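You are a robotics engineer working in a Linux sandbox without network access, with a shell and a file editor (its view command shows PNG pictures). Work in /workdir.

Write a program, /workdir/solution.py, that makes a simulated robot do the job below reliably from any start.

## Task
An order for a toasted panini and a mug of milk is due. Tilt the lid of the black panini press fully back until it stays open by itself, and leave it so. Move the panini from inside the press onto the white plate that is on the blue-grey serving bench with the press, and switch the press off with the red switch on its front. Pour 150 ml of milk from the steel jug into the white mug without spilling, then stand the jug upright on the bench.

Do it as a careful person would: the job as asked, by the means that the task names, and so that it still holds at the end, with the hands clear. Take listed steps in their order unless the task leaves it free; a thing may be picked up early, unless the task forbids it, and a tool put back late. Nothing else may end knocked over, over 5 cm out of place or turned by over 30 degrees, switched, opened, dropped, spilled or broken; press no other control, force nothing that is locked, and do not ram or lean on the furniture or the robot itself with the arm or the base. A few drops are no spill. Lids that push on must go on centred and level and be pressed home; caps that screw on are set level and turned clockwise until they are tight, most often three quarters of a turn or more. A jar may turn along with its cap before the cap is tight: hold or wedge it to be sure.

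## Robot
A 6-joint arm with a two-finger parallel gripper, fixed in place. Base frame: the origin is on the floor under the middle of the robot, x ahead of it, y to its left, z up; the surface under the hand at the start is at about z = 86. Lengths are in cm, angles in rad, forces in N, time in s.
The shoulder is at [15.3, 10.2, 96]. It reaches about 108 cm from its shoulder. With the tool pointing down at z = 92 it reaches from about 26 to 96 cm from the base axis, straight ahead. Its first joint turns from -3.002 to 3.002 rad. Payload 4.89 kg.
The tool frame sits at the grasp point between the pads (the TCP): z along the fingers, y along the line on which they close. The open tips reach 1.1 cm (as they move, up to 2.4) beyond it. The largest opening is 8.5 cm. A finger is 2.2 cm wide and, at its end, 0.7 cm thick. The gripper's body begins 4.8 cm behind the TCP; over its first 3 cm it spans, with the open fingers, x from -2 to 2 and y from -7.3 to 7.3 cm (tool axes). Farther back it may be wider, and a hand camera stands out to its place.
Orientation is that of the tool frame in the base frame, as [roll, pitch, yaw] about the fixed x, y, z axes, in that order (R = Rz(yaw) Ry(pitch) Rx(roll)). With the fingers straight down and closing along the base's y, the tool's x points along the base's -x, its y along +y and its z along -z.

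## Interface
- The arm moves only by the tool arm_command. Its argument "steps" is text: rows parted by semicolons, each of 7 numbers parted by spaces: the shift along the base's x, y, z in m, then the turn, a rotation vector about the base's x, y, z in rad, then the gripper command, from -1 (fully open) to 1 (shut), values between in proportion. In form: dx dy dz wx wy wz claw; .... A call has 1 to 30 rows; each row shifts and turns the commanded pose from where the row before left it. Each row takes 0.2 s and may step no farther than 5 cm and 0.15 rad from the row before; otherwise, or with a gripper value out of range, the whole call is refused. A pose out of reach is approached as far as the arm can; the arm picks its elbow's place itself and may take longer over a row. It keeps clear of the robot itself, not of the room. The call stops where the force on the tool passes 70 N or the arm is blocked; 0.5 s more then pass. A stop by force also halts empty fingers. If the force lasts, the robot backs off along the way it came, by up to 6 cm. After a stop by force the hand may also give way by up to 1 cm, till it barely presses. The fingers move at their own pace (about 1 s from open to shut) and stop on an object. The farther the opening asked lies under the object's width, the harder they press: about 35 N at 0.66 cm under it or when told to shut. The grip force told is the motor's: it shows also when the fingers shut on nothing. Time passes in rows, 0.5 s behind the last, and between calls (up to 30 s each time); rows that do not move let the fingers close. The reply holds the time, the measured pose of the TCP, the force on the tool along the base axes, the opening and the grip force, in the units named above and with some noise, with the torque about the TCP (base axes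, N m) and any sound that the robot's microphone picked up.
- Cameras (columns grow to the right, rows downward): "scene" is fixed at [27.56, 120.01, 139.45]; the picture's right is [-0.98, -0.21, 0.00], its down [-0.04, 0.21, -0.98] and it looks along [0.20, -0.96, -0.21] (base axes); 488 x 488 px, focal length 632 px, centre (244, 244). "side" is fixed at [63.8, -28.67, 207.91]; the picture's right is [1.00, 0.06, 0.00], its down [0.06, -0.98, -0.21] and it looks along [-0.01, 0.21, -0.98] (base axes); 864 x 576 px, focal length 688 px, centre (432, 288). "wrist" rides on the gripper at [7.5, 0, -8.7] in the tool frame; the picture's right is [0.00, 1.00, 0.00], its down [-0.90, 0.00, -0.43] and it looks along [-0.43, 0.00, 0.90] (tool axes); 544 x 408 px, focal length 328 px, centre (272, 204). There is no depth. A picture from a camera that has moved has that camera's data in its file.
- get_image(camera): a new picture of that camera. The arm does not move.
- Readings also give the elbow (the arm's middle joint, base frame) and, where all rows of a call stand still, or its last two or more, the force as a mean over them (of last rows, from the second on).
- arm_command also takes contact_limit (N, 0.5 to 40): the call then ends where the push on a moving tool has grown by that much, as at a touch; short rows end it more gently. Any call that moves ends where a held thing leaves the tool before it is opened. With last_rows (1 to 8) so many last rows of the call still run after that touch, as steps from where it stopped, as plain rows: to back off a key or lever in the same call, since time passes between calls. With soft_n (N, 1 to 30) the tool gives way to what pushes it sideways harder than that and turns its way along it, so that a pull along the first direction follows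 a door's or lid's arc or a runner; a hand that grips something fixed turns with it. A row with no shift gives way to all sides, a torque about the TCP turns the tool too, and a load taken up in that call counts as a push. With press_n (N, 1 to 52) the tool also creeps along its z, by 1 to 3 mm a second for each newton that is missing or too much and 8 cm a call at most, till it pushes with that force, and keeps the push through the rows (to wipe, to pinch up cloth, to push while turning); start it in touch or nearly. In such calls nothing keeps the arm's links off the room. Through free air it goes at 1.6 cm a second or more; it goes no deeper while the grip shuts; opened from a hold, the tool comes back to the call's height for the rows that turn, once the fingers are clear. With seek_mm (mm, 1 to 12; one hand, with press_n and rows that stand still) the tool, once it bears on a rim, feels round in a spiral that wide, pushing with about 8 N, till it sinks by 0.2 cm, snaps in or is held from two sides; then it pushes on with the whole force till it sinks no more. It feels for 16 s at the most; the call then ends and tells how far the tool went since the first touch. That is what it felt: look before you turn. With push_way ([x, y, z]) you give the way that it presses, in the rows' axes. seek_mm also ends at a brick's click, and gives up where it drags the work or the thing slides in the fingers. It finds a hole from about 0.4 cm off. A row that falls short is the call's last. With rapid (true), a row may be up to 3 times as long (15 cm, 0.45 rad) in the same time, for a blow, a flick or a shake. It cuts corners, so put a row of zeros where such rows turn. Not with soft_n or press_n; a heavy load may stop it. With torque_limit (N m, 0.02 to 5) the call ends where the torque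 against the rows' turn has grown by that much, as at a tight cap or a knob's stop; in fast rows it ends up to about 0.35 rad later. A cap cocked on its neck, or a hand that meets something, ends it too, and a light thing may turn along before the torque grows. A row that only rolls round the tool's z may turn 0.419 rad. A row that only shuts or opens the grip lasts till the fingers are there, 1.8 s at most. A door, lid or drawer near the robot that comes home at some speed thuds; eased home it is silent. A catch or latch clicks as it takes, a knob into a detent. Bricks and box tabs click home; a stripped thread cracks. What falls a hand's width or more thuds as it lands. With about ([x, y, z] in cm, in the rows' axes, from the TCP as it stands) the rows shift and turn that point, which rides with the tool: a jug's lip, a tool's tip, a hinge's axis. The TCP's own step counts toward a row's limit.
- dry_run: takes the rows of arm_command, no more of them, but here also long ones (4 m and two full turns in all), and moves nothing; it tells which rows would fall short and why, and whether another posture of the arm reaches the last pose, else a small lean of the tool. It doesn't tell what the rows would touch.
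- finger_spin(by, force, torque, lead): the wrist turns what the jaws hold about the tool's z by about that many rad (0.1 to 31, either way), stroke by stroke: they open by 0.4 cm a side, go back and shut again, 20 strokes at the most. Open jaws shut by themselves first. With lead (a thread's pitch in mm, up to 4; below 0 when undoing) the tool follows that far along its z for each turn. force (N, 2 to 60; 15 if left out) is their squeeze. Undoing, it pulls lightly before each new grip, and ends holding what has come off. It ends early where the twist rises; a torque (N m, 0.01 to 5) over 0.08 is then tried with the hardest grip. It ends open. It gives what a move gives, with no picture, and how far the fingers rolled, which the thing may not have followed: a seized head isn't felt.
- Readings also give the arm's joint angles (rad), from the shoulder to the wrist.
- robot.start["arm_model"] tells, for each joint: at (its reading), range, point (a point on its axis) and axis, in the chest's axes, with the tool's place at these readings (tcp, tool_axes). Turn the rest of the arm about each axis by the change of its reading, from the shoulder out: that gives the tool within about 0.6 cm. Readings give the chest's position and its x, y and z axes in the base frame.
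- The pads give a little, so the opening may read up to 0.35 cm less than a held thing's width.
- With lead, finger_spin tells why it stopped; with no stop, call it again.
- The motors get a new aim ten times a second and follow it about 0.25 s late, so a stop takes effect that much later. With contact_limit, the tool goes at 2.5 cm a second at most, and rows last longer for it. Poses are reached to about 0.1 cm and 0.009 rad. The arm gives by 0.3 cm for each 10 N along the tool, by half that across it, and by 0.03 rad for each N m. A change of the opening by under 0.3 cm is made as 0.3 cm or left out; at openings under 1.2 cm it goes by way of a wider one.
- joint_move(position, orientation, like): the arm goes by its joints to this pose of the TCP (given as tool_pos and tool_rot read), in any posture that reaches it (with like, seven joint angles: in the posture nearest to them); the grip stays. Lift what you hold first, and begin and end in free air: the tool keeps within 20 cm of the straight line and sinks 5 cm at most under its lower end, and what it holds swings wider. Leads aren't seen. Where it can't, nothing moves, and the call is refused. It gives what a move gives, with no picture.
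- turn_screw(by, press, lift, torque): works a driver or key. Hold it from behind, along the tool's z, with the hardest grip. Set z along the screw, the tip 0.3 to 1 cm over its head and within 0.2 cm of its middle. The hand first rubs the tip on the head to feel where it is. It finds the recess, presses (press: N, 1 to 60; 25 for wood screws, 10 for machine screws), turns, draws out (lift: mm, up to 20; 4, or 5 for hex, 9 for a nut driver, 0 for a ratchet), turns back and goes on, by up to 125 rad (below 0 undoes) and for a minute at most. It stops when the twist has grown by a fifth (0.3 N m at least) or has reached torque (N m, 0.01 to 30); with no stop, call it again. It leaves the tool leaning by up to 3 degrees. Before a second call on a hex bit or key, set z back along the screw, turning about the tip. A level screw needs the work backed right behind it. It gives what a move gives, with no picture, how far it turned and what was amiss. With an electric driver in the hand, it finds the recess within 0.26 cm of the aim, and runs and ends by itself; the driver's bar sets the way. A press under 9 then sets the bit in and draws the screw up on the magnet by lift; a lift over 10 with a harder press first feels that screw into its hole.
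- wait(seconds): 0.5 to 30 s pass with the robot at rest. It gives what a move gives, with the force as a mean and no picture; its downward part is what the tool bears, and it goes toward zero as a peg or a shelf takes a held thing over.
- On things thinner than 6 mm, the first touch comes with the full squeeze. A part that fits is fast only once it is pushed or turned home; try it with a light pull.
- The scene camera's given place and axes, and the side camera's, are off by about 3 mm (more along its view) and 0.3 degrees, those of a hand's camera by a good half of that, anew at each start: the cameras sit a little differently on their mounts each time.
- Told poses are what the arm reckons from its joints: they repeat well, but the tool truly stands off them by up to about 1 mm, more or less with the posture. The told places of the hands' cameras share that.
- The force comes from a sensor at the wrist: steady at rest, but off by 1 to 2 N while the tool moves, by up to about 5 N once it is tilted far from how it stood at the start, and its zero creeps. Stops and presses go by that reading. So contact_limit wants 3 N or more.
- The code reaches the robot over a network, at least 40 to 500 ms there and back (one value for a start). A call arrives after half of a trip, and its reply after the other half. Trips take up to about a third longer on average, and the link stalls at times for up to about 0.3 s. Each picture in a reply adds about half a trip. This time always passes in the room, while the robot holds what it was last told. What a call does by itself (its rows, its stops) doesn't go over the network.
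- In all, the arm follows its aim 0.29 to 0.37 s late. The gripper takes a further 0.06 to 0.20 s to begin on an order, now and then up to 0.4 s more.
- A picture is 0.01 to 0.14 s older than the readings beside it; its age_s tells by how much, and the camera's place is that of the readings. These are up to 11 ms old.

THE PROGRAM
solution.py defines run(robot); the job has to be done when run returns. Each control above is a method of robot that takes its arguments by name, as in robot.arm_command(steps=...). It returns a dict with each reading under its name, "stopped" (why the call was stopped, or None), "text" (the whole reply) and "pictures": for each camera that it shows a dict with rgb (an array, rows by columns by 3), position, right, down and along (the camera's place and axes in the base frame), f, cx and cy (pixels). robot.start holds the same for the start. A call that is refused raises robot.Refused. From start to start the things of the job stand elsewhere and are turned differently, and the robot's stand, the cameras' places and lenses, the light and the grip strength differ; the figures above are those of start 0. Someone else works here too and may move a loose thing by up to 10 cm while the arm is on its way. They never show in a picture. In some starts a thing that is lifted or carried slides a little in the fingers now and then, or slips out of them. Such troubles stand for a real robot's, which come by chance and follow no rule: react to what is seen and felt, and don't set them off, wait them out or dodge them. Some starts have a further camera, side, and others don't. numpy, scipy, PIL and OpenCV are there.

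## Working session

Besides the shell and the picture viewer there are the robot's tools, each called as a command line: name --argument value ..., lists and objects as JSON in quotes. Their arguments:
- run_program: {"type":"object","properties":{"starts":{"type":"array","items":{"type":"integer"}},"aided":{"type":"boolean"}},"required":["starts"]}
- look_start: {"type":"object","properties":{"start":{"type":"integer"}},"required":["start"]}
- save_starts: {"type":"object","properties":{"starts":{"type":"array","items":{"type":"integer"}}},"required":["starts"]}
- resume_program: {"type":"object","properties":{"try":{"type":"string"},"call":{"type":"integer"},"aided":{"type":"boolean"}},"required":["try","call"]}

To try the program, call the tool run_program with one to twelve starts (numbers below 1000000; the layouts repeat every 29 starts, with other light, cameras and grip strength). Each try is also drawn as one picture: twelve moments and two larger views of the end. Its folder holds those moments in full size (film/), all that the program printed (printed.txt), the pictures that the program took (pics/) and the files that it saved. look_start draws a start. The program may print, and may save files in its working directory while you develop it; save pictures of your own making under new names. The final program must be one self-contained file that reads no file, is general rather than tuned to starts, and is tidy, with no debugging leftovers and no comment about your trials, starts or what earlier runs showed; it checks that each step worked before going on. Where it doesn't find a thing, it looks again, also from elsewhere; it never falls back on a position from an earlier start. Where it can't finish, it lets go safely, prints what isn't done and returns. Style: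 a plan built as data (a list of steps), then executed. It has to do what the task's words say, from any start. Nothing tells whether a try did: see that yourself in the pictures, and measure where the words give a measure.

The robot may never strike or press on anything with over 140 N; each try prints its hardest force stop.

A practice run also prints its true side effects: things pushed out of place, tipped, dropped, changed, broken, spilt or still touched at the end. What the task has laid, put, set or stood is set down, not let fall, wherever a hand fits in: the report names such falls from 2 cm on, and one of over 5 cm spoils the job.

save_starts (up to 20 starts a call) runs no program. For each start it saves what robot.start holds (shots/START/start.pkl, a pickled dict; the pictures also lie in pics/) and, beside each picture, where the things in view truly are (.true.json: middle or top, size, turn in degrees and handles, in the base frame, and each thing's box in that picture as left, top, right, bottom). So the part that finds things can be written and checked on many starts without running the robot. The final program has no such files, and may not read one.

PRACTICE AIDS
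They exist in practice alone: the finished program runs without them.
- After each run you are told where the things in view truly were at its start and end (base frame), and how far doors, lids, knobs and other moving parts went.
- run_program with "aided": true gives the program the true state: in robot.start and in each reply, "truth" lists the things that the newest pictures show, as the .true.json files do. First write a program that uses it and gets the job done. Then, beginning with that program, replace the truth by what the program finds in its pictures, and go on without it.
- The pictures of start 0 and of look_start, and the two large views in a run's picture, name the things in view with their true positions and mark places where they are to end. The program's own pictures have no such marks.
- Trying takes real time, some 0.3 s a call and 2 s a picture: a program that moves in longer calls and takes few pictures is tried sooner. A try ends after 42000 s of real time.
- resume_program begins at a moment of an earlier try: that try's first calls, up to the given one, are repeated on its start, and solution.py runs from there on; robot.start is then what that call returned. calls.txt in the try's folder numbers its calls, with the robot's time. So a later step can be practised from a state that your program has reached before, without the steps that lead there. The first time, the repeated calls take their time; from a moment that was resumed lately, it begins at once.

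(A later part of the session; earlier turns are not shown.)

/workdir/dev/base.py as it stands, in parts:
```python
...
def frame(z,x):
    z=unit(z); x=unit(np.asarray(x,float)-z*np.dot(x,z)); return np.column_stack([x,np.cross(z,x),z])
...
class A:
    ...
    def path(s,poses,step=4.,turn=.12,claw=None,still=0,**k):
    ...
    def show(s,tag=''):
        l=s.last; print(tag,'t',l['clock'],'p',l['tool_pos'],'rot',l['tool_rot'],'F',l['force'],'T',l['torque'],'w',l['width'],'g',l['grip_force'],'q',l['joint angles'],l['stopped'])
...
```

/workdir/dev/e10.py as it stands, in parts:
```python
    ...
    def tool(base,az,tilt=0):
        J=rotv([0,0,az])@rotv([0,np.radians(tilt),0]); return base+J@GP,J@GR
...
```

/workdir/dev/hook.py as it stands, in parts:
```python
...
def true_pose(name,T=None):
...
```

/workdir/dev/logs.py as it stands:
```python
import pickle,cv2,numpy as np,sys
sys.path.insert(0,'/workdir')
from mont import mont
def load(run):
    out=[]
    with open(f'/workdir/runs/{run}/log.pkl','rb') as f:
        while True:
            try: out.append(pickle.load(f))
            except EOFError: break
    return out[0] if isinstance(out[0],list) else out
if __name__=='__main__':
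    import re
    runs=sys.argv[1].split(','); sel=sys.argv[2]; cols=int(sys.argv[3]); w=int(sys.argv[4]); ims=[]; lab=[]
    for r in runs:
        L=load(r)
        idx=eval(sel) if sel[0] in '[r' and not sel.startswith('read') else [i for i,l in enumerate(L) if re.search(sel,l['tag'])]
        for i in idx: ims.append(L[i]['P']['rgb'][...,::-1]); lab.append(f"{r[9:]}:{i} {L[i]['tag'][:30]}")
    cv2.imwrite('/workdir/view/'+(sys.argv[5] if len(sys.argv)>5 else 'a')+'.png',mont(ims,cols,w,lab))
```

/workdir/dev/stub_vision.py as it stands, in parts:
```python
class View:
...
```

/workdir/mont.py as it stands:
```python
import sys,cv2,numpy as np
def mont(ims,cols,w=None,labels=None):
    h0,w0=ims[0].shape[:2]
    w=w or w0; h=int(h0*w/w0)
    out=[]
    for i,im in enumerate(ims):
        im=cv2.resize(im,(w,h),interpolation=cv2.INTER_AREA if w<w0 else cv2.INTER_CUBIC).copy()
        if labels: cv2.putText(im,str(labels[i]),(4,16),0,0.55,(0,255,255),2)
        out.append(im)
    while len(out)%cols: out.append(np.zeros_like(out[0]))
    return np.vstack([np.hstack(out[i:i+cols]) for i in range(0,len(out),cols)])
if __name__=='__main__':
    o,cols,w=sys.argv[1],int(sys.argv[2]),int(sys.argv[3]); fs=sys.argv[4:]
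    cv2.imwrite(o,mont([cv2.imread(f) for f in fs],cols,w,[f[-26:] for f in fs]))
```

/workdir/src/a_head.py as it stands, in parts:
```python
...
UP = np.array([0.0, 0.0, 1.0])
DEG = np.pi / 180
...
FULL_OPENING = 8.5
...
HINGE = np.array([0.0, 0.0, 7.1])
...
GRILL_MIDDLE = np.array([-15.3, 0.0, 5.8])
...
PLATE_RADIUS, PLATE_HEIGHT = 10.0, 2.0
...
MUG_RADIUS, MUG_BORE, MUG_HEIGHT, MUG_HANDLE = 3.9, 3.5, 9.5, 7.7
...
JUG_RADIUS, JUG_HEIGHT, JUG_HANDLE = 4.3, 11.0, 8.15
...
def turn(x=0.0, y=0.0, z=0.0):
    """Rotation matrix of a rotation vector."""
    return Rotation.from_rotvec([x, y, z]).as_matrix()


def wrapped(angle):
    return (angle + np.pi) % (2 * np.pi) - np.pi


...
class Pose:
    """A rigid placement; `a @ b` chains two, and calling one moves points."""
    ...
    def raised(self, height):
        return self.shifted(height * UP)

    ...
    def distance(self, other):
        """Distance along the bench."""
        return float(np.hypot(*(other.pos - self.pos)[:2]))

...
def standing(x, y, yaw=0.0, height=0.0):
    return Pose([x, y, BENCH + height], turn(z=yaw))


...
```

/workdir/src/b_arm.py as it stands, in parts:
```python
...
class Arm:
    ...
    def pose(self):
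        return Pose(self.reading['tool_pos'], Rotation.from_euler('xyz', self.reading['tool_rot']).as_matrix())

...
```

View /workdir/view/a.png

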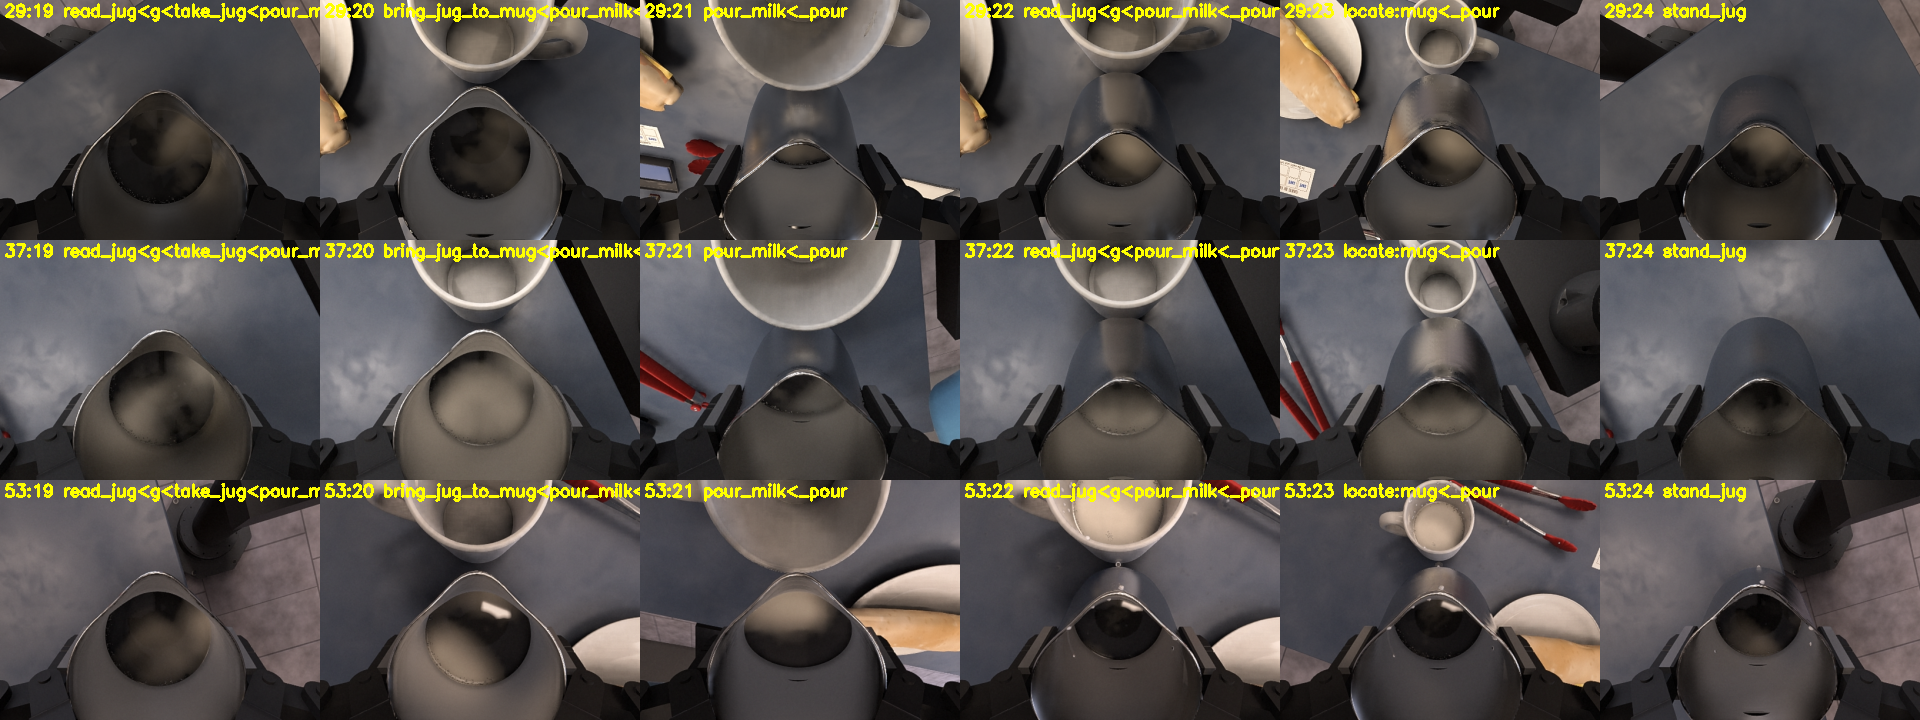

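```bash
cd /workdir; cat > dev/env.py <<'E'
import sys,glob,os,re,time
sys.path.insert(0,'/workdir/dev'); os.chdir('/workdir')
from logs import load,mont
for _f in ['src/a_head.py','src/b_arm.py','src/c_milk.py']+(['src/d_vision.py'] if os.path.exists('src/d_vision.py') else []): exec(compile(open(_f).read(),_f,'exec'))
exec(open('dev/hook.py').read().split('class Spy')[0])
def runs(*pre): return [os.path.basename(r) for p in pre for r in sorted(glob.glob(f'runs/{p}_*')) if os.path.exists(r+'/log.pkl')]
def entries(pat,*pre):
    for r in runs(*pre):
        for i,l in enumerate(load(r)):
            if re.search(pat,l['tag']): l['name']=f'{r[:3]}_{r[9:]}:{i}'; yield l
def view(l): return View(l['P'],Pose(l['p'],l['R']),l['width'],l['held'],Pose(*l['grasp']))
def proj(P,X):
    d=np.asarray(X,float)-P['position']; z=d@P['along']
    return np.stack([P['cx']+P['f']*(d@P['right'])/z,P['cy']+P['f']*(d@P['down'])/z],-1)-.5
def rect(P,pose,half,s=20,gain=1.):
    g=np.arange(-half,half,1/s); X=pose(np.stack(np.broadcast_arrays(g[None,:],-g[:,None],0.),-1))
    uv=proj(P,X).astype(np.float32); return np.clip(cv2.remap(P['rgb'][...,::-1].copy(),uv[...,0],uv[...,1],cv2.INTER_CUBIC)*gain,0,255).astype(np.uint8)
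def save(ims,cols,w=None,lab=None,name='a'): cv2.imwrite(f'view/{name}.png',mont(ims,cols,w,lab))
def draw(l,pts,z=1,im=None,col=(0,255,0)):
    if im is None: im=cv2.resize(l['P']['rgb'][...,::-1].copy(),None,fx=z,fy=z,interpolation=cv2.INTER_CUBIC)
    for u,v in (proj(l['P'],pts).reshape(-1,2)+.5)*z-.5:
        if abs(u)<5000 and abs(v)<5000: cv2.circle(im,(int(round(u)),int(round(v))),1,col,-1)
    return im
E
python3 - <<'E'
exec(open('/workdir/dev/env.py').read())
ims=[];lab=[]
for r in runs('015'):
    L=load(r); j=true_pose('jug',L[19]['truth'])
    S=sorted([l for l in L[:3]],key=lambda l:abs(l['P']['position'][1]-j.pos[1]))[:2]+[L[17],L[18]]
    for l in S:
        j=true_pose('jug',L[17]['truth']); ims.append(rect(l['P'],j.raised(11),9,12,1.5)); lab.append(r[9:]+l['tag'][:10])
save(ims,8,None,lab)
E
python3 dev/logs.py 015_start29,015_start37,015_start50 '[0,1,2,3,4]' 5 380 b
```

```text
(no output)
```

View /workdir/view/a.png

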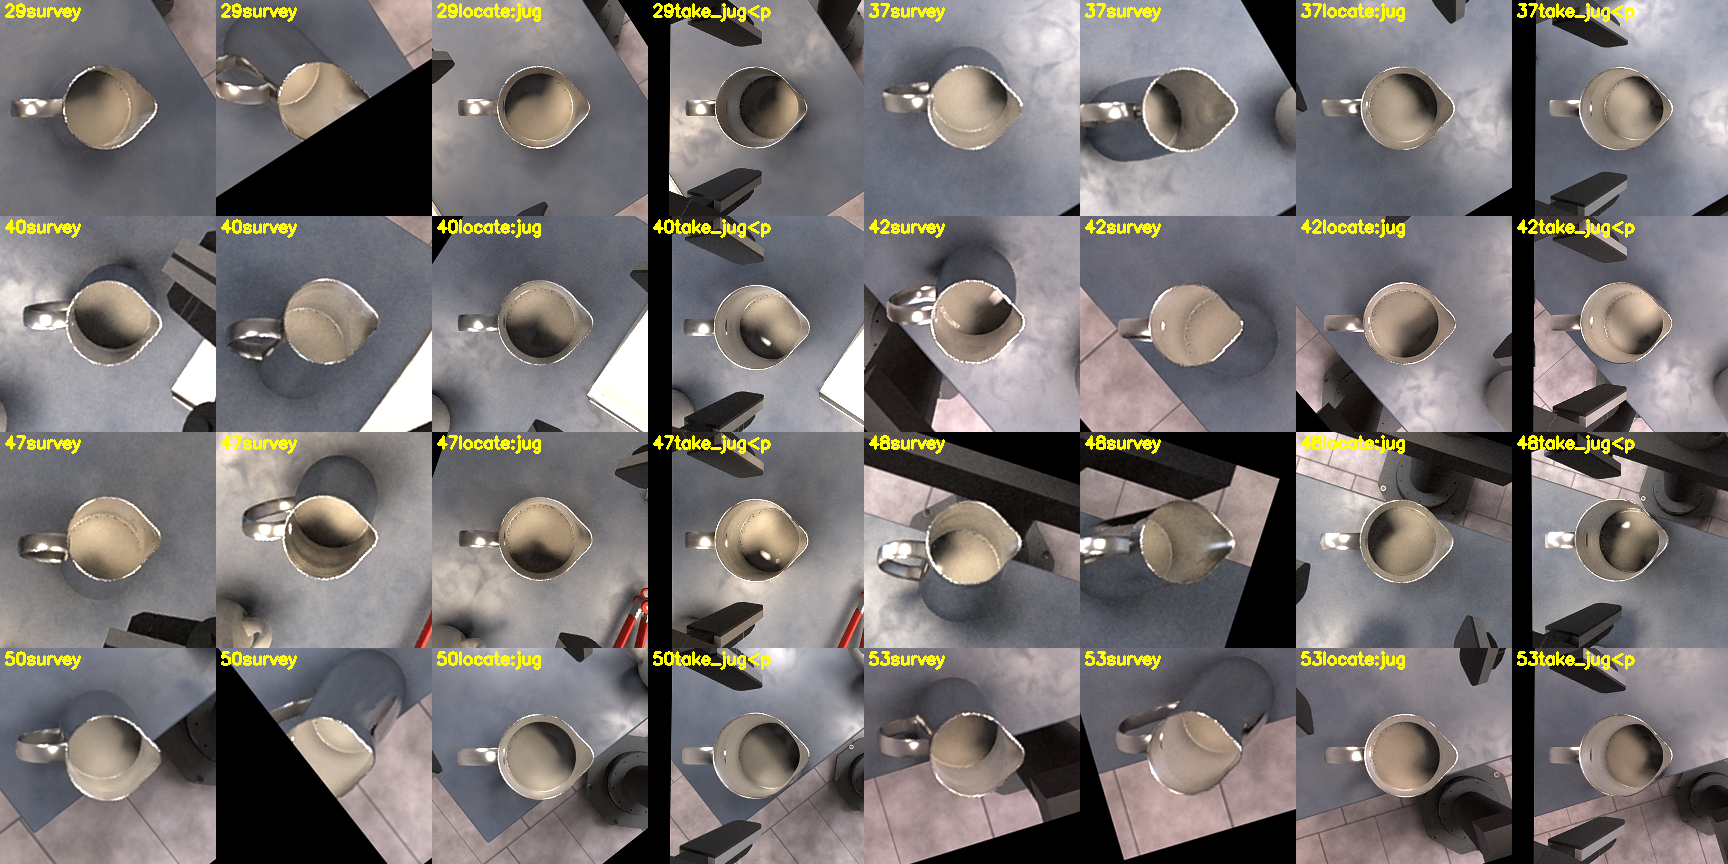

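View /workdir/view/b.png

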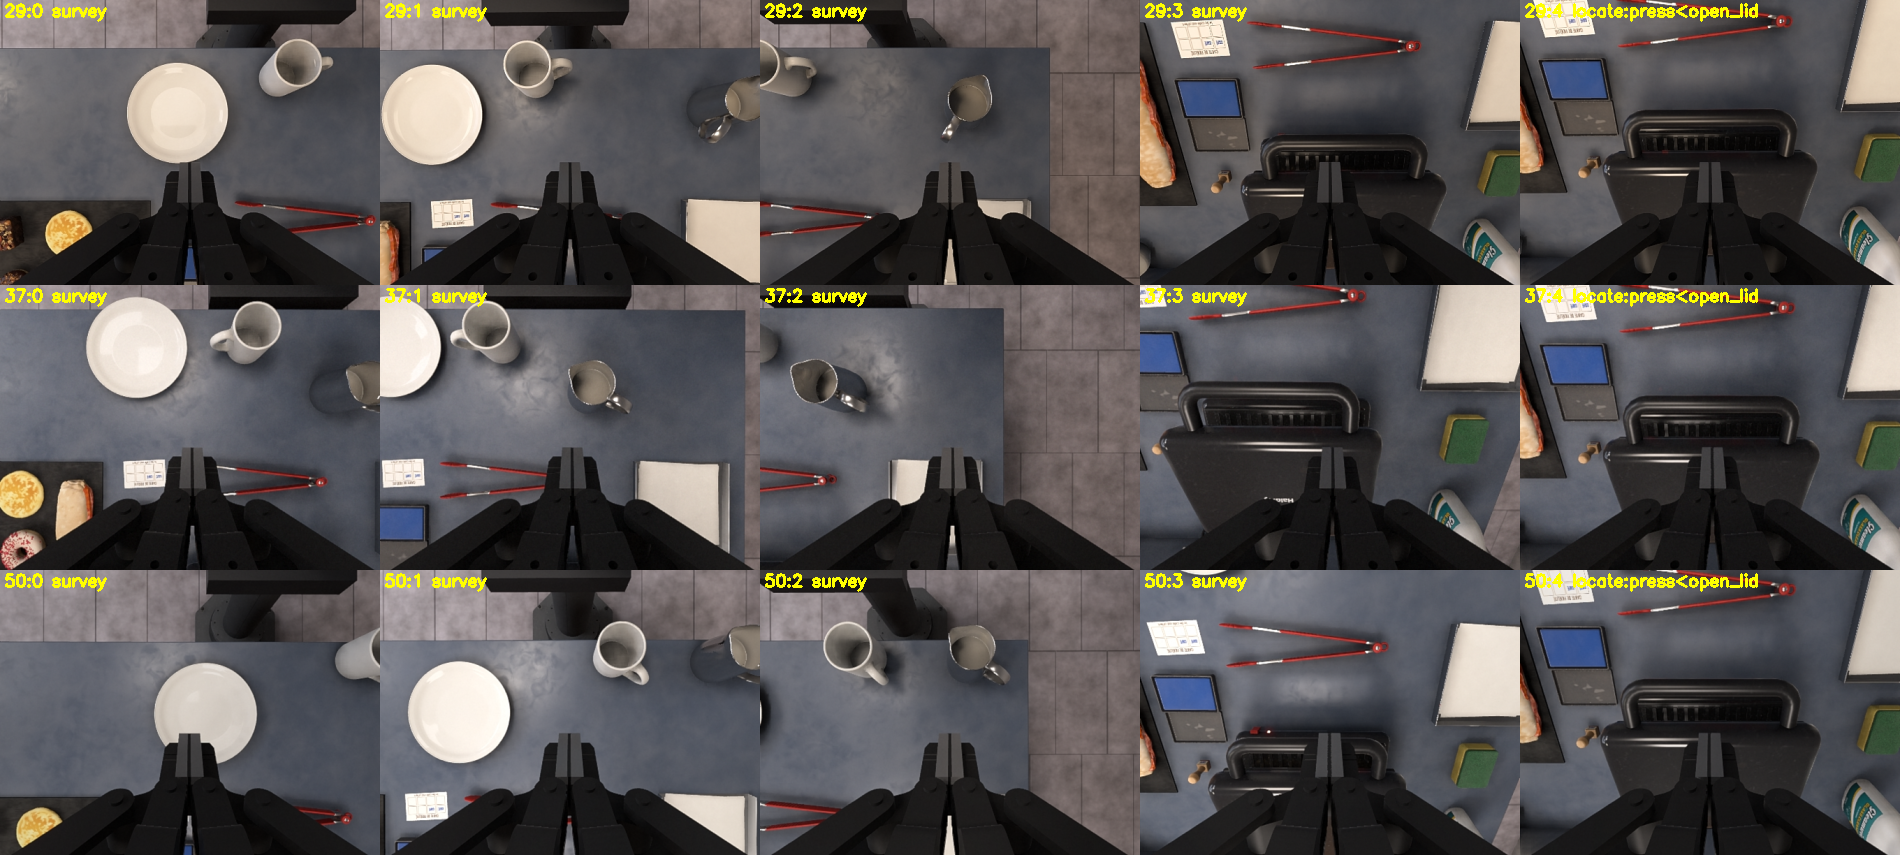

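```bash
cd /workdir; python3 - <<'E'
exec(open('/workdir/dev/env.py').read())
def grid(im,half,s):
    for k in range(-int(half),int(half)+1):
        for m in range(-int(half),int(half)+1):
            cv2.circle(im,(int((k+half)*s),int((half-m)*s)),1,(0,0,255) if k==0 or m==0 else (0,255,0),-1)
    return im
def avg(pat,name,h,half,s,off=(0,0,0),sel=lambda l:True):
    A=[]
    for l in entries(pat,'014','015'):
        if not sel(l): continue
        p=true_pose(name,l['truth']); A.append(rect(l['P'],p@Pose(off).raised(h),half,s,1.6).astype(float))
    return grid(np.mean(A,0).astype(np.uint8),half,s)
a=[avg('^locate:jug<take','jug',11,9,36),avg('^locate:mug<pour','mug',9.5,9,36),avg('^locate:press','press',14.5,18,18,(-20,0,0))]
save(a,3)
ims=[]
for l in list(entries('^locate:press','015'))[:1]+list(entries('^lid_is','015'))[:1]:
    ims.append(np.clip(cv2.resize(l['P']['rgb'][...,::-1],None,fx=1.7,fy=1.7,interpolation=cv2.INTER_CUBIC)*1.7,0,255).astype(np.uint8))
save(ims,2,name='b')
E
```

```text
(no output)
```

View /workdir/view/a.png

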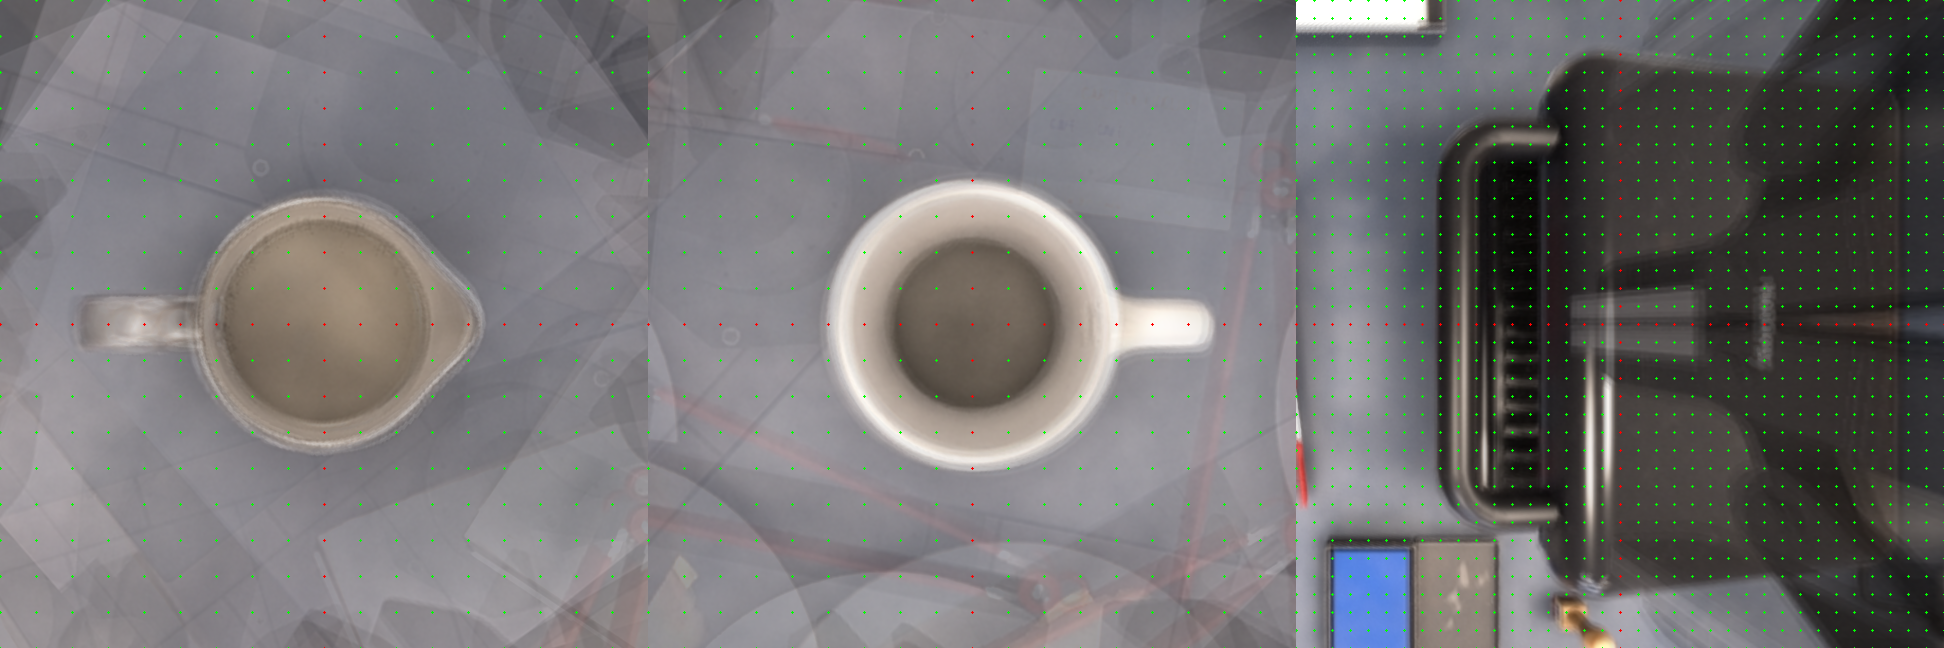

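View /workdir/view/b.png

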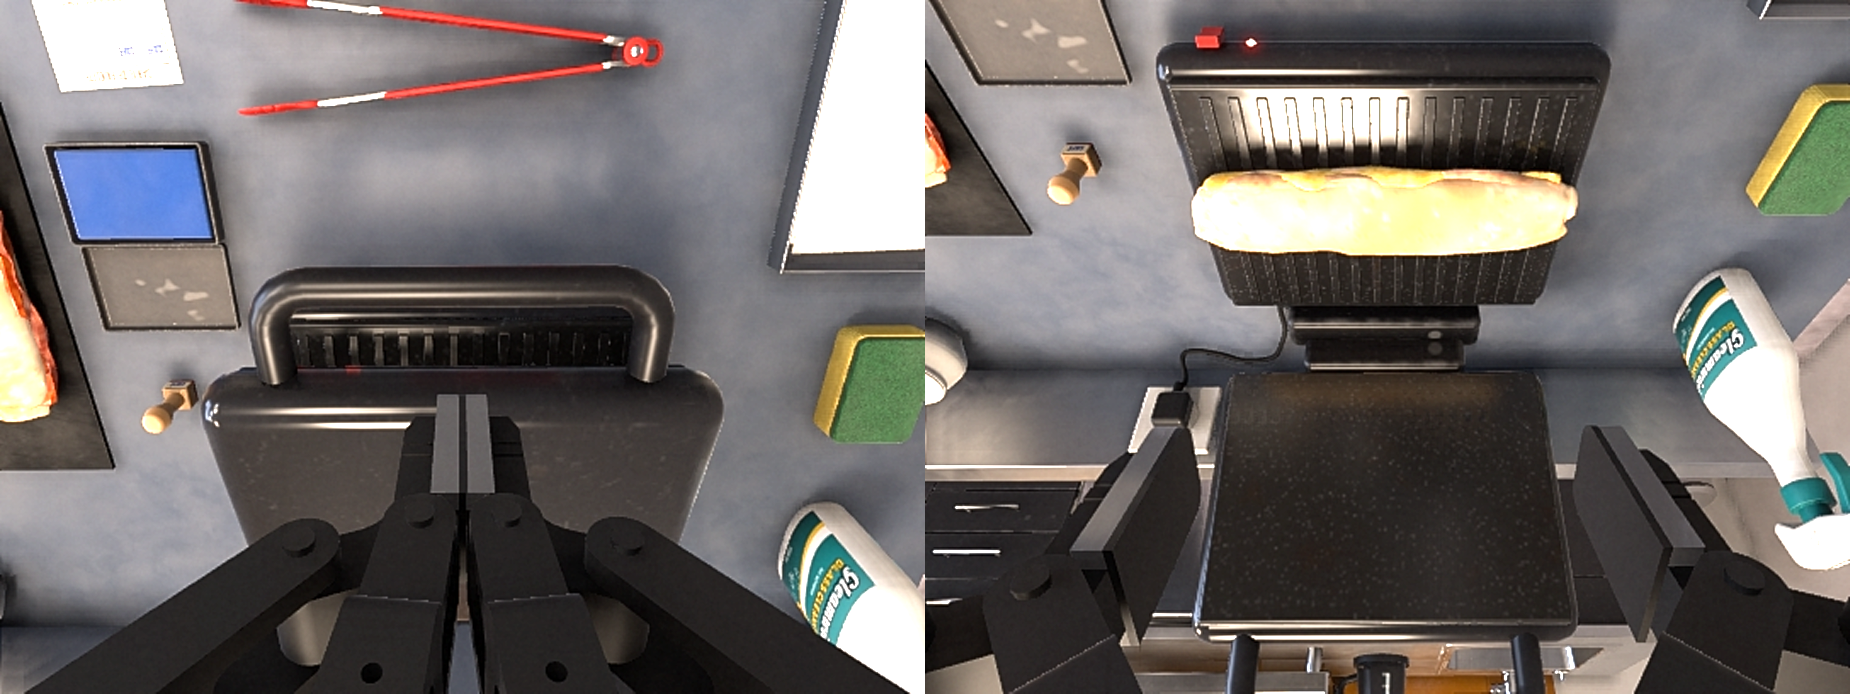

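```bash
cd /workdir; cat > src/d_vision.py <<'E'
# ---------------------------------------------------------------- vision

def box_corners(xs, ys, zs):
    return np.array([[x, y, z] for x in xs for y in ys for z in zs], float)


def circle(radius, height, angles):
    """Points of a level circle, and their outward normals."""
    normals = np.column_stack([np.cos(angles), np.sin(angles), np.zeros(len(angles))])
    return np.reshape(radius, (-1, 1)) * normals + height * UP, normals


def around(count):
    return (np.arange(count) + 0.5) * 2 * np.pi / count - np.pi


def segment(start, end, normal, count):
    return np.linspace(start, end, count), np.tile(np.array(normal, float), (count, 1))


def joined(*outlines):
    return tuple(np.vstack(part) for part in zip(*outlines))


def both_sides(*outlines):
    """The outlines together with their mirror images in y."""
    points, normals = joined(*outlines)
    return joined((points, normals), (points * [1, -1, 1], normals * [1, -1, 1]))


def jug_rim(count):
    """The teardrop that the jug's rim makes."""
    angles = around(count)
    near = [circle(np.interp(np.abs(a) / DEG, *JUG_RIM), JUG_HEIGHT, a)[0] for a in (angles - 0.03, angles, angles + 0.03)]
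    normals = np.cross(near[2] - near[0], UP)
    return near[1], normals / np.linalg.norm(normals, axis=1, keepdims=True)


def lid_sides(angle):
    """The lid's side edges in the press's frame, with the lid at an angle."""
    points, normals = both_sides(segment([-22, 15, 1.3], [-4, 15, 1.3], [0, 1, 0], 12))
    return HINGE + points @ turn(y=angle).T, normals


# Distance of the jug's rim from its axis, by degrees from the spout.
JUG_RIM = np.array([[0, 6, 12, 20, 30, 45, 60, 180], [4.3, 4.25, 4.1, 3.88, 3.66, 3.5, 3.45, 3.45]])
JUG_HANDLE_EDGES = both_sides(segment([-4.4, 0.7, 9.5], [-6.2, 0.7, 9.5], [0, 1, 0], 5),
                              segment([-6.6, 0.7, 9.2], [-7.6, 0.7, 8.2], [0, 1, 0], 4))
MUG_HANDLE_TOP = segment([4.7, 0, 8.2], [6.8, 0, 7.6], [0, 1, 0], 6)
PRESS_OUTLINE = joined(lid_sides(11.5 * DEG), both_sides(
    segment([-30.25, 0.5, 14.3], [-30.25, 8, 14.3], [-1, 0, 0], 10),
    segment([-29.8, 9.8, 14.3], [-28.7, 10.9, 14.3], [-0.7, 0.7, 0], 3),
    segment([-27.2, 11.3, 14.2], [-25, 11.3, 13.8], [0, 1, 0], 4),
    segment([-24.3, 12.4, 12.5], [-23.7, 14, 12.5], [-0.9, 0.4, 0], 3)))
PANINI_OUTLINE = both_sides(segment([-11, 3.0, 2], [11, 3.0, 2], [0, 1, 0], 12),
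                            segment([13.2, 0.3, 2], [13.0, 1.6, 2], [1, 0, 0], 4),
                            segment([-13.2, 0.3, 2], [-13.0, 1.6, 2], [-1, 0, 0], 4))


class View:
    """A wrist picture that can be probed at points in space; hidden points give NaN."""

    def __init__(self, picture, tool, width, held, grasp):
        self.tool = tool
        self.camera = Pose(picture['position'], np.column_stack([picture[k] for k in ('right', 'down', 'along')]))
        self.focal, self.centre = picture['f'], np.array([picture['cx'], picture['cy']]) - 0.5
        self.rgb = cv2.GaussianBlur(np.asarray(picture['rgb'], np.float32), (0, 0), 0.7)
        red, green, blue = np.moveaxis(self.rgb, 2, 0)
        self.raw_shade = np.log(self.rgb.mean(axis=2) + 25)
        hidden = np.zeros(red.shape, np.uint8)
        for corners in self.hand_parts(width) + self.load_parts(held, grasp):
            cv2.fillConvexPoly(hidden, cv2.convexHull(self.pixels(tool(corners)).astype(np.int32)), 1)
        self.shade = np.where(hidden, np.nan, self.raw_shade).astype(np.float32)
        self.warmth = np.where(hidden, np.nan, (red - blue) / (red + blue + 80)).astype(np.float32)
        self.redness = np.where(hidden, np.nan, (red - green) / (red + green + 30)).astype(np.float32)

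    @staticmethod
    def hand_parts(width):
        half, tip = width / 2, np.interp(width, [0, 5, FULL_OPENING], [2.7, 2.3, 1.4])
        parts = [box_corners((-1.4, 1.4), (half - 0.3, half + 1.7), (tip - 4.2, tip)),
                 np.vstack([box_corners((-2, 2), (half - 0.2, half + 3.4), (tip - 4.2, tip - 5)),
                            box_corners((-2, 2), (1.5, 7.3), (-6.0,))])]
        return parts + [part * [1, -1, 1] for part in parts]

    @staticmethod
    def load_parts(held, grasp):
        if held == 'panini':
            return [grasp(box_corners((-7, 7), (-3.3, 3.3), (0.5, 3.2)))]
        if held == 'jug':
            points, normals = jug_rim(36)
            return [grasp(np.vstack([points + 0.2 * normals, circle(JUG_RADIUS, 0, around(18))[0]]))]
        return []

    def pixels(self, points):
        local = (points - self.camera.pos.astype(np.float32)) @ self.camera.rot.astype(np.float32)
        return (self.focal * local[..., :2] / np.maximum(local[..., 2:], 0.5) + self.centre).astype(np.float32)

    def probe(self, image, points):
        """Values of an image where the points (rows by columns by 3) show."""
        return cv2.remap(image, self.pixels(points), None, cv2.INTER_LINEAR, borderValue=(np.nan,) * 4)


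# Judges give, for an outline laid at many poses, how well each of its points agrees with a view.

def across(view, image, place, outline, *offsets):
    points, normals = outline
    return [view.probe(image, place(points + offset * normals)) for offset in offsets]


def edge(outline, width, contrast, image='shade'):
    """Higher inside the outline than outside; a negative contrast asks for the opposite."""
    def judge(view, place):
        inner, outer = across(view, getattr(view, image), place, outline, -width, width)
        return np.tanh((inner - outer) / contrast)
    return judge


def ridge(outline, width, contrast):
    """Brighter on the outline than on both sides of it."""
    def judge(view, place):
        inner, middle, outer = across(view, view.shade, place, outline, -width, 0, width)
        return np.tanh((middle - np.maximum(inner, outer)) / contrast)
    return judge


def seam(outline, width, contrast, image='shade'):
    """Changing across the outline, in whichever way, more than along it."""
    sideways = (outline[0], np.cross(outline[1], UP))

    def judge(view, place):
        inner, middle, outer = across(view, getattr(view, image), place, outline, -width, 0, width)
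        back, ahead = across(view, getattr(view, image), place, sideways, -width, width)
        return (np.tanh((np.abs(middle - inner) + np.abs(middle - outer)) / contrast)
                - np.tanh((np.abs(middle - back) + np.abs(middle - ahead)) / contrast))
    return judge


def agreement(views, judges, base, changes, share):
    """Mean verdict for each change (shift, rotation vector) of a pose; at least a share must be in view."""
    scores = []
    for chunk in np.array_split(changes, len(changes) // 4000 + 1):
        rots = (base.rot @ Rotation.from_rotvec(chunk[:, 3:]).as_matrix()).transpose(0, 2, 1).astype(np.float32)
        origins = base(chunk[:, :3])[:, None].astype(np.float32)

        def place(points):
            return points.astype(np.float32) @ rots + origins

        verdicts = np.hstack([judge(view, place) for view in views for judge in judges])
        seen = np.isfinite(verdicts).sum(axis=1)
        scores.append(np.nansum(verdicts, axis=1) / np.maximum(seen, share * verdicts.shape[1] / len(views)))
    return np.concatenate(scores)


def grid(spans, steps):
    ranges = [np.arange(-round(span / step), round(span / step) + 1) * step if step else [0.0]
              for span, step in zip(spans, steps)]
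    return np.stack(np.meshgrid(*ranges, indexing='ij'), axis=-1).reshape(-1, 6)


def changed(pose, change):
    return pose @ Pose(change[:3], turn(*change[3:]))


def fit(views, judges, guess, spans, steps, share=0.7, halvings=3):
    """The pose near a guess that agrees best with the views, and its score.

    Spans and steps are for x, y, z and the turns about them, in the guess's frame."""
    changes = grid(spans, steps)
    for level in range(2 * halvings + 1):
        scores = agreement(views, judges, guess, changes, share)
        best = changes[np.argmax(scores)]
        finer = np.array(steps) / 2 ** (level // 2 + 1)
        changes = best + grid(finer, finer)
    return changed(guess, best), float(scores.max())


def flat(x, y, yaw=0.0):
    return (x, y, 0.0, 0.0, 0.0, yaw)


def candidates(views, judges, near, reach, step, share, count=4):
    """The best places on the bench, well apart, for a round outline."""
    changes = grid(flat(min(reach, 26.0), reach), flat(step, step))
    base = standing(*near.pos[:2])
    scores = agreement(views, judges, base, changes, share)
    found = []
    for _ in range(count):
        best = changes[np.argmax(scores)]
        found.append(changed(base, best))
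        scores[np.hypot(*(changes - best)[:, :2].T) < 2.5] = -np.inf
    return found


def best_of(fits, least):
    pose, score = max(fits, key=lambda item: item[1], default=(None, -np.inf))
    return pose if score > least else None


def pixel_size(views, place):
    """How many cm a pixel covers at a place, in the nearest view."""
    return min(np.linalg.norm(view.camera.pos - place) / view.focal for view in views)


def find_plate(views, near, reach, things):
    rim = circle(PLATE_RADIUS - 0.05, PLATE_HEIGHT - 0.1, around(48))
    share = 0.3 if len(views) == 1 else 0.7
    fits = [fit(views, [edge(rim, 0.25, 0.5)], place, flat(0.6, 0.6), flat(0.2, 0.2), share)
            for place in candidates(views, [edge(rim, 0.6, 0.5)], near, reach, 0.6, share)]
    return best_of(fits, 0.55)


def find_mug(views, near, reach, things):
    middle = (MUG_RADIUS + MUG_BORE) / 2
    coarse, fine = (ridge(circle(middle, MUG_HEIGHT - 0.1, around(count)), 0.45, 0.15) for count in (24, 72))
    share = 0.35 if len(views) == 1 else 0.7
    mug = best_of([fit(views, [fine], place, flat(0.3, 0.3), flat(0.1, 0.1), share)
                   for place in candidates(views, [coarse], near, reach, 0.3, share)], 0.4)
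    if mug is None:
        return None
    turned, score = fit(views, [ridge(MUG_HANDLE_TOP, 1.1, 0.3)], mug, flat(0, 0, np.pi), flat(0, 0, 4 * DEG), halvings=1)
    return turned if score > 0.5 else Pose(mug.pos, near.rot)


def find_jug(views, near, reach, things):
    width = max(0.15, 1.6 * pixel_size(views, near.pos + JUG_HEIGHT * UP))
    ring = seam(circle(JUG_RIM[1, -1], JUG_HEIGHT, around(24)), 0.3, 0.3)
    shape = [seam(jug_rim(48), width, 0.4), seam(JUG_HANDLE_EDGES, 0.25, 0.4)]
    fits = []
    for place in candidates(views, [ring], near, reach, 0.3, 0.7, count=6):
        if 'mug' not in things or place.distance(things['mug']) > MUG_RADIUS + JUG_RADIUS - 1:
            fits.append(fit(views, shape, place, flat(0.6, 0.6, np.pi), flat(0.15, 0.15, 5 * DEG)))
    return best_of(fits, 0.25)


def find_press(views, near, reach, things):
    rough, _ = fit(views, [edge(PRESS_OUTLINE, 0.9, -0.25)], near, flat(reach, reach, 10 * DEG), flat(0.8, 0.8, 5 * DEG), halvings=1)
    return best_of([fit(views, [edge(PRESS_OUTLINE, 0.25, -0.3)], rough, flat(0.8, 0.8, 2 * DEG), flat(0.2, 0.2, 0.5 * DEG))], 0.3)


def support_height(place, things):
    """Height over the bench of what a panini at this place lies on."""
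    if place.distance(things['press'] @ Pose(GRILL_MIDDLE)) < 11:
        return GRILL_MIDDLE[2]
    return PLATE_HEIGHT - 0.2 if place.distance(things['plate']) < PLATE_RADIUS else 0.0


def find_panini(views, near, reach, things):
    pose, spans = near, flat(reach, reach, np.pi / 2)
    for width, step in ((1.2, 1.0), (0.8, 0.5), (0.5, 0.3)):
        pose = standing(*pose.pos[:2], pose.yaw, support_height(pose, things))
        pose, score = fit(views, [edge(PANINI_OUTLINE, width, 0.12, 'warmth')], pose, spans, flat(step, step, 5 * step * DEG), halvings=2)
        spans = flat(2.0, 1.5, 5 * DEG)
    return best_of([(pose, score)], 0.4)


FINDERS = {'press': find_press, 'plate': find_plate, 'mug': find_mug, 'jug': find_jug, 'panini': find_panini}


E
cat > dev/t_find.py <<'E'
exec(open('/workdir/dev/env.py').read())
PRE=sys.argv[2].split(',') if len(sys.argv)>2 else ['014','015']
SC=[]
_b=best_of
def best_of(fits,least):
    SC.append(sorted([round(s,2) for p,s in fits],reverse=True)[:2]); return _b(fits,least)
def err(name,p,t):
    if p is None: return 'NONE'
    d=(p.pos-t.pos)[:2]; y=wrapped(p.yaw-t.yaw)/DEG
    if name=='panini': y=wrapped(2*y*DEG)/2/DEG
    return '%5.2f %5.2f %4.0f'%(*d,0 if name=='plate' else y) if name!='press' else '%5.2f %5.2f %4.1f'%(*d,y)
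def TH(l): return {k:Pose(*v) for k,v in l['things'].items()}
what=sys.argv[1]
if what=='survey':
    for r in runs(*PRE):
        L=load(r); V=[view(l) for l in L[:3]]; T={}; out=r[9:]; t0=time.time(); tr=L[6]['truth']
        for n in ('plate','mug','jug'):
            p=FINDERS[n](V,standing(45,0),55.,T); out+=' | %s %s %s'%(n,err(n,p,true_pose(n,tr)),SC[-1])
            if p: T[n]=p
        p=find_press([view(L[3])],standing(100,-4),20.,T); print(out,'| press',err('press',p,true_pose('press',tr)),SC[-1],round(time.time()-t0,1))
else:
    pat={'press':'^locate:press','plate':'^(locate:plate|put_panini|panini_is)','mug':'^(locate:mug|bring|pour_milk|read_jug<g<pour)','jug':'^(locate:jug|take_jug)','panini':'^(locate:panini|take_panini)'}[what]
    rng=np.random.default_rng(0); last=None
    for l in entries(pat,*PRE):
        t=true_pose(what,l['truth']); big=l['tag'].startswith('locate'); T=TH(l)
        near=t@Pose([*rng.uniform(-1,1,2)*(7 if big else 1.5),0],turn(z=rng.uniform(-.3,.3) if what!='press' else 0))
        p=FINDERS[what]([view(l)],near,14. if big else 4.,T)
        k=l['name'].split(':')[0]
        print(('\n'+k if k!=last else ''),'|',l['name'].split(':')[1],err(what,p,t),SC[-1],end=''); last=k
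    print()
E
python3 dev/t_find.py survey
```

```text
1 | plate  0.15  0.05    0 [0.91, 0.31] | mug  0.20  0.08   -1 [0.94, 0.12] | jug  0.06  0.14   -1 [0.44, 0.25] | press  0.34  1.01 -0.1 [0.64] 2.3
23 | plate  0.07  0.35    0 [0.86, 0.28] | mug  0.08  0.21    1 [0.87, 0.14] | jug -0.05  0.35    2 [0.41, 0.26] | press  0.13  1.22 -0.2 [0.62] 2.1
28 | plate  0.12 -0.20    0 [0.82, 0.28] | mug  0.09 -0.36    3 [0.89, 0.1] | jug  0.22 -0.23    0 [0.41, 0.24] | press  0.29  0.46 -0.8 [0.67] 2.1
4 | plate -0.27 -0.23    0 [0.84, 0.25] | mug -0.23 -0.36    0 [0.62, 0.29] | jug -0.57 -0.31    2 [0.52, 0.23] | press -1.90  0.02 -1.2 [0.51] 1.8
29 | plate  0.10 -0.15    0 [0.89, 0.17] | mug  0.10 -0.24   -2 [0.55, 0.13] | jug  0.22 -0.50    2 [0.33, 0.29] | press -0.00  0.20  0.9 [0.65] 2.1
37 | plate  0.03  0.10    0 [0.86, 0.24] | mug  0.19 -0.05   -1 [0.93, 0.12] | jug 17.67 -55.23   40 [0.43, 0.4] | press  1.83 -1.73 -0.3 [0.72] 2.1
40 | plate -0.05  0.17    0 [0.89, 0.16] | mug -0.02 -0.00    0 [0.68, 0.12] | jug -0.04  0.28    3 [0.47, 0.31] | press -0.02  3.73  2.1 [0.52] 2.1
42 | plate  0.12  0.10    0 [0.85, 0.2] | mug  0.16 -0.21    0 [0.42, 0.15] | jug  0.08  0.07    2 [0.36, 0.26] | press  0.22  0.11  0.5 [0.66] 2.0
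47 | plate  0.07  0.25    0 [0.89, 0.17] | mug  0.14  0.23   -2 [0.9, 0.14] | jug  0.06  0.29    2 [0.46, 0.3] | press  0.20 -0.24 -0.6 [0.61] 2.1
48 | plate  0.25 -0.12    0 [0.89, 0.19] | mug  0.30 -0.15   -2 [0.82, 0.16] | jug  0.29 -0.18   -2 [0.42, 0.3] | press  0.38  0.40 -0.9 [0.64] 2.1
50 | plate -0.08 -0.07    0 [0.79, 0.15] | mug -0.00  0.01    0 [0.49, 0.08] | jug -0.06  0.14   -0 [0.51, 0.29] | press NONE [0.29] 2.1
53 | plate -0.10 -0.10    0 [0.9, 0.15] | mug -0.06 -0.17    2 [0.82, 0.15] | jug  0.28 -0.20    3 [0.35, 0.29] | press -0.00 -0.90 -1.2 [0.64] 1.7
```

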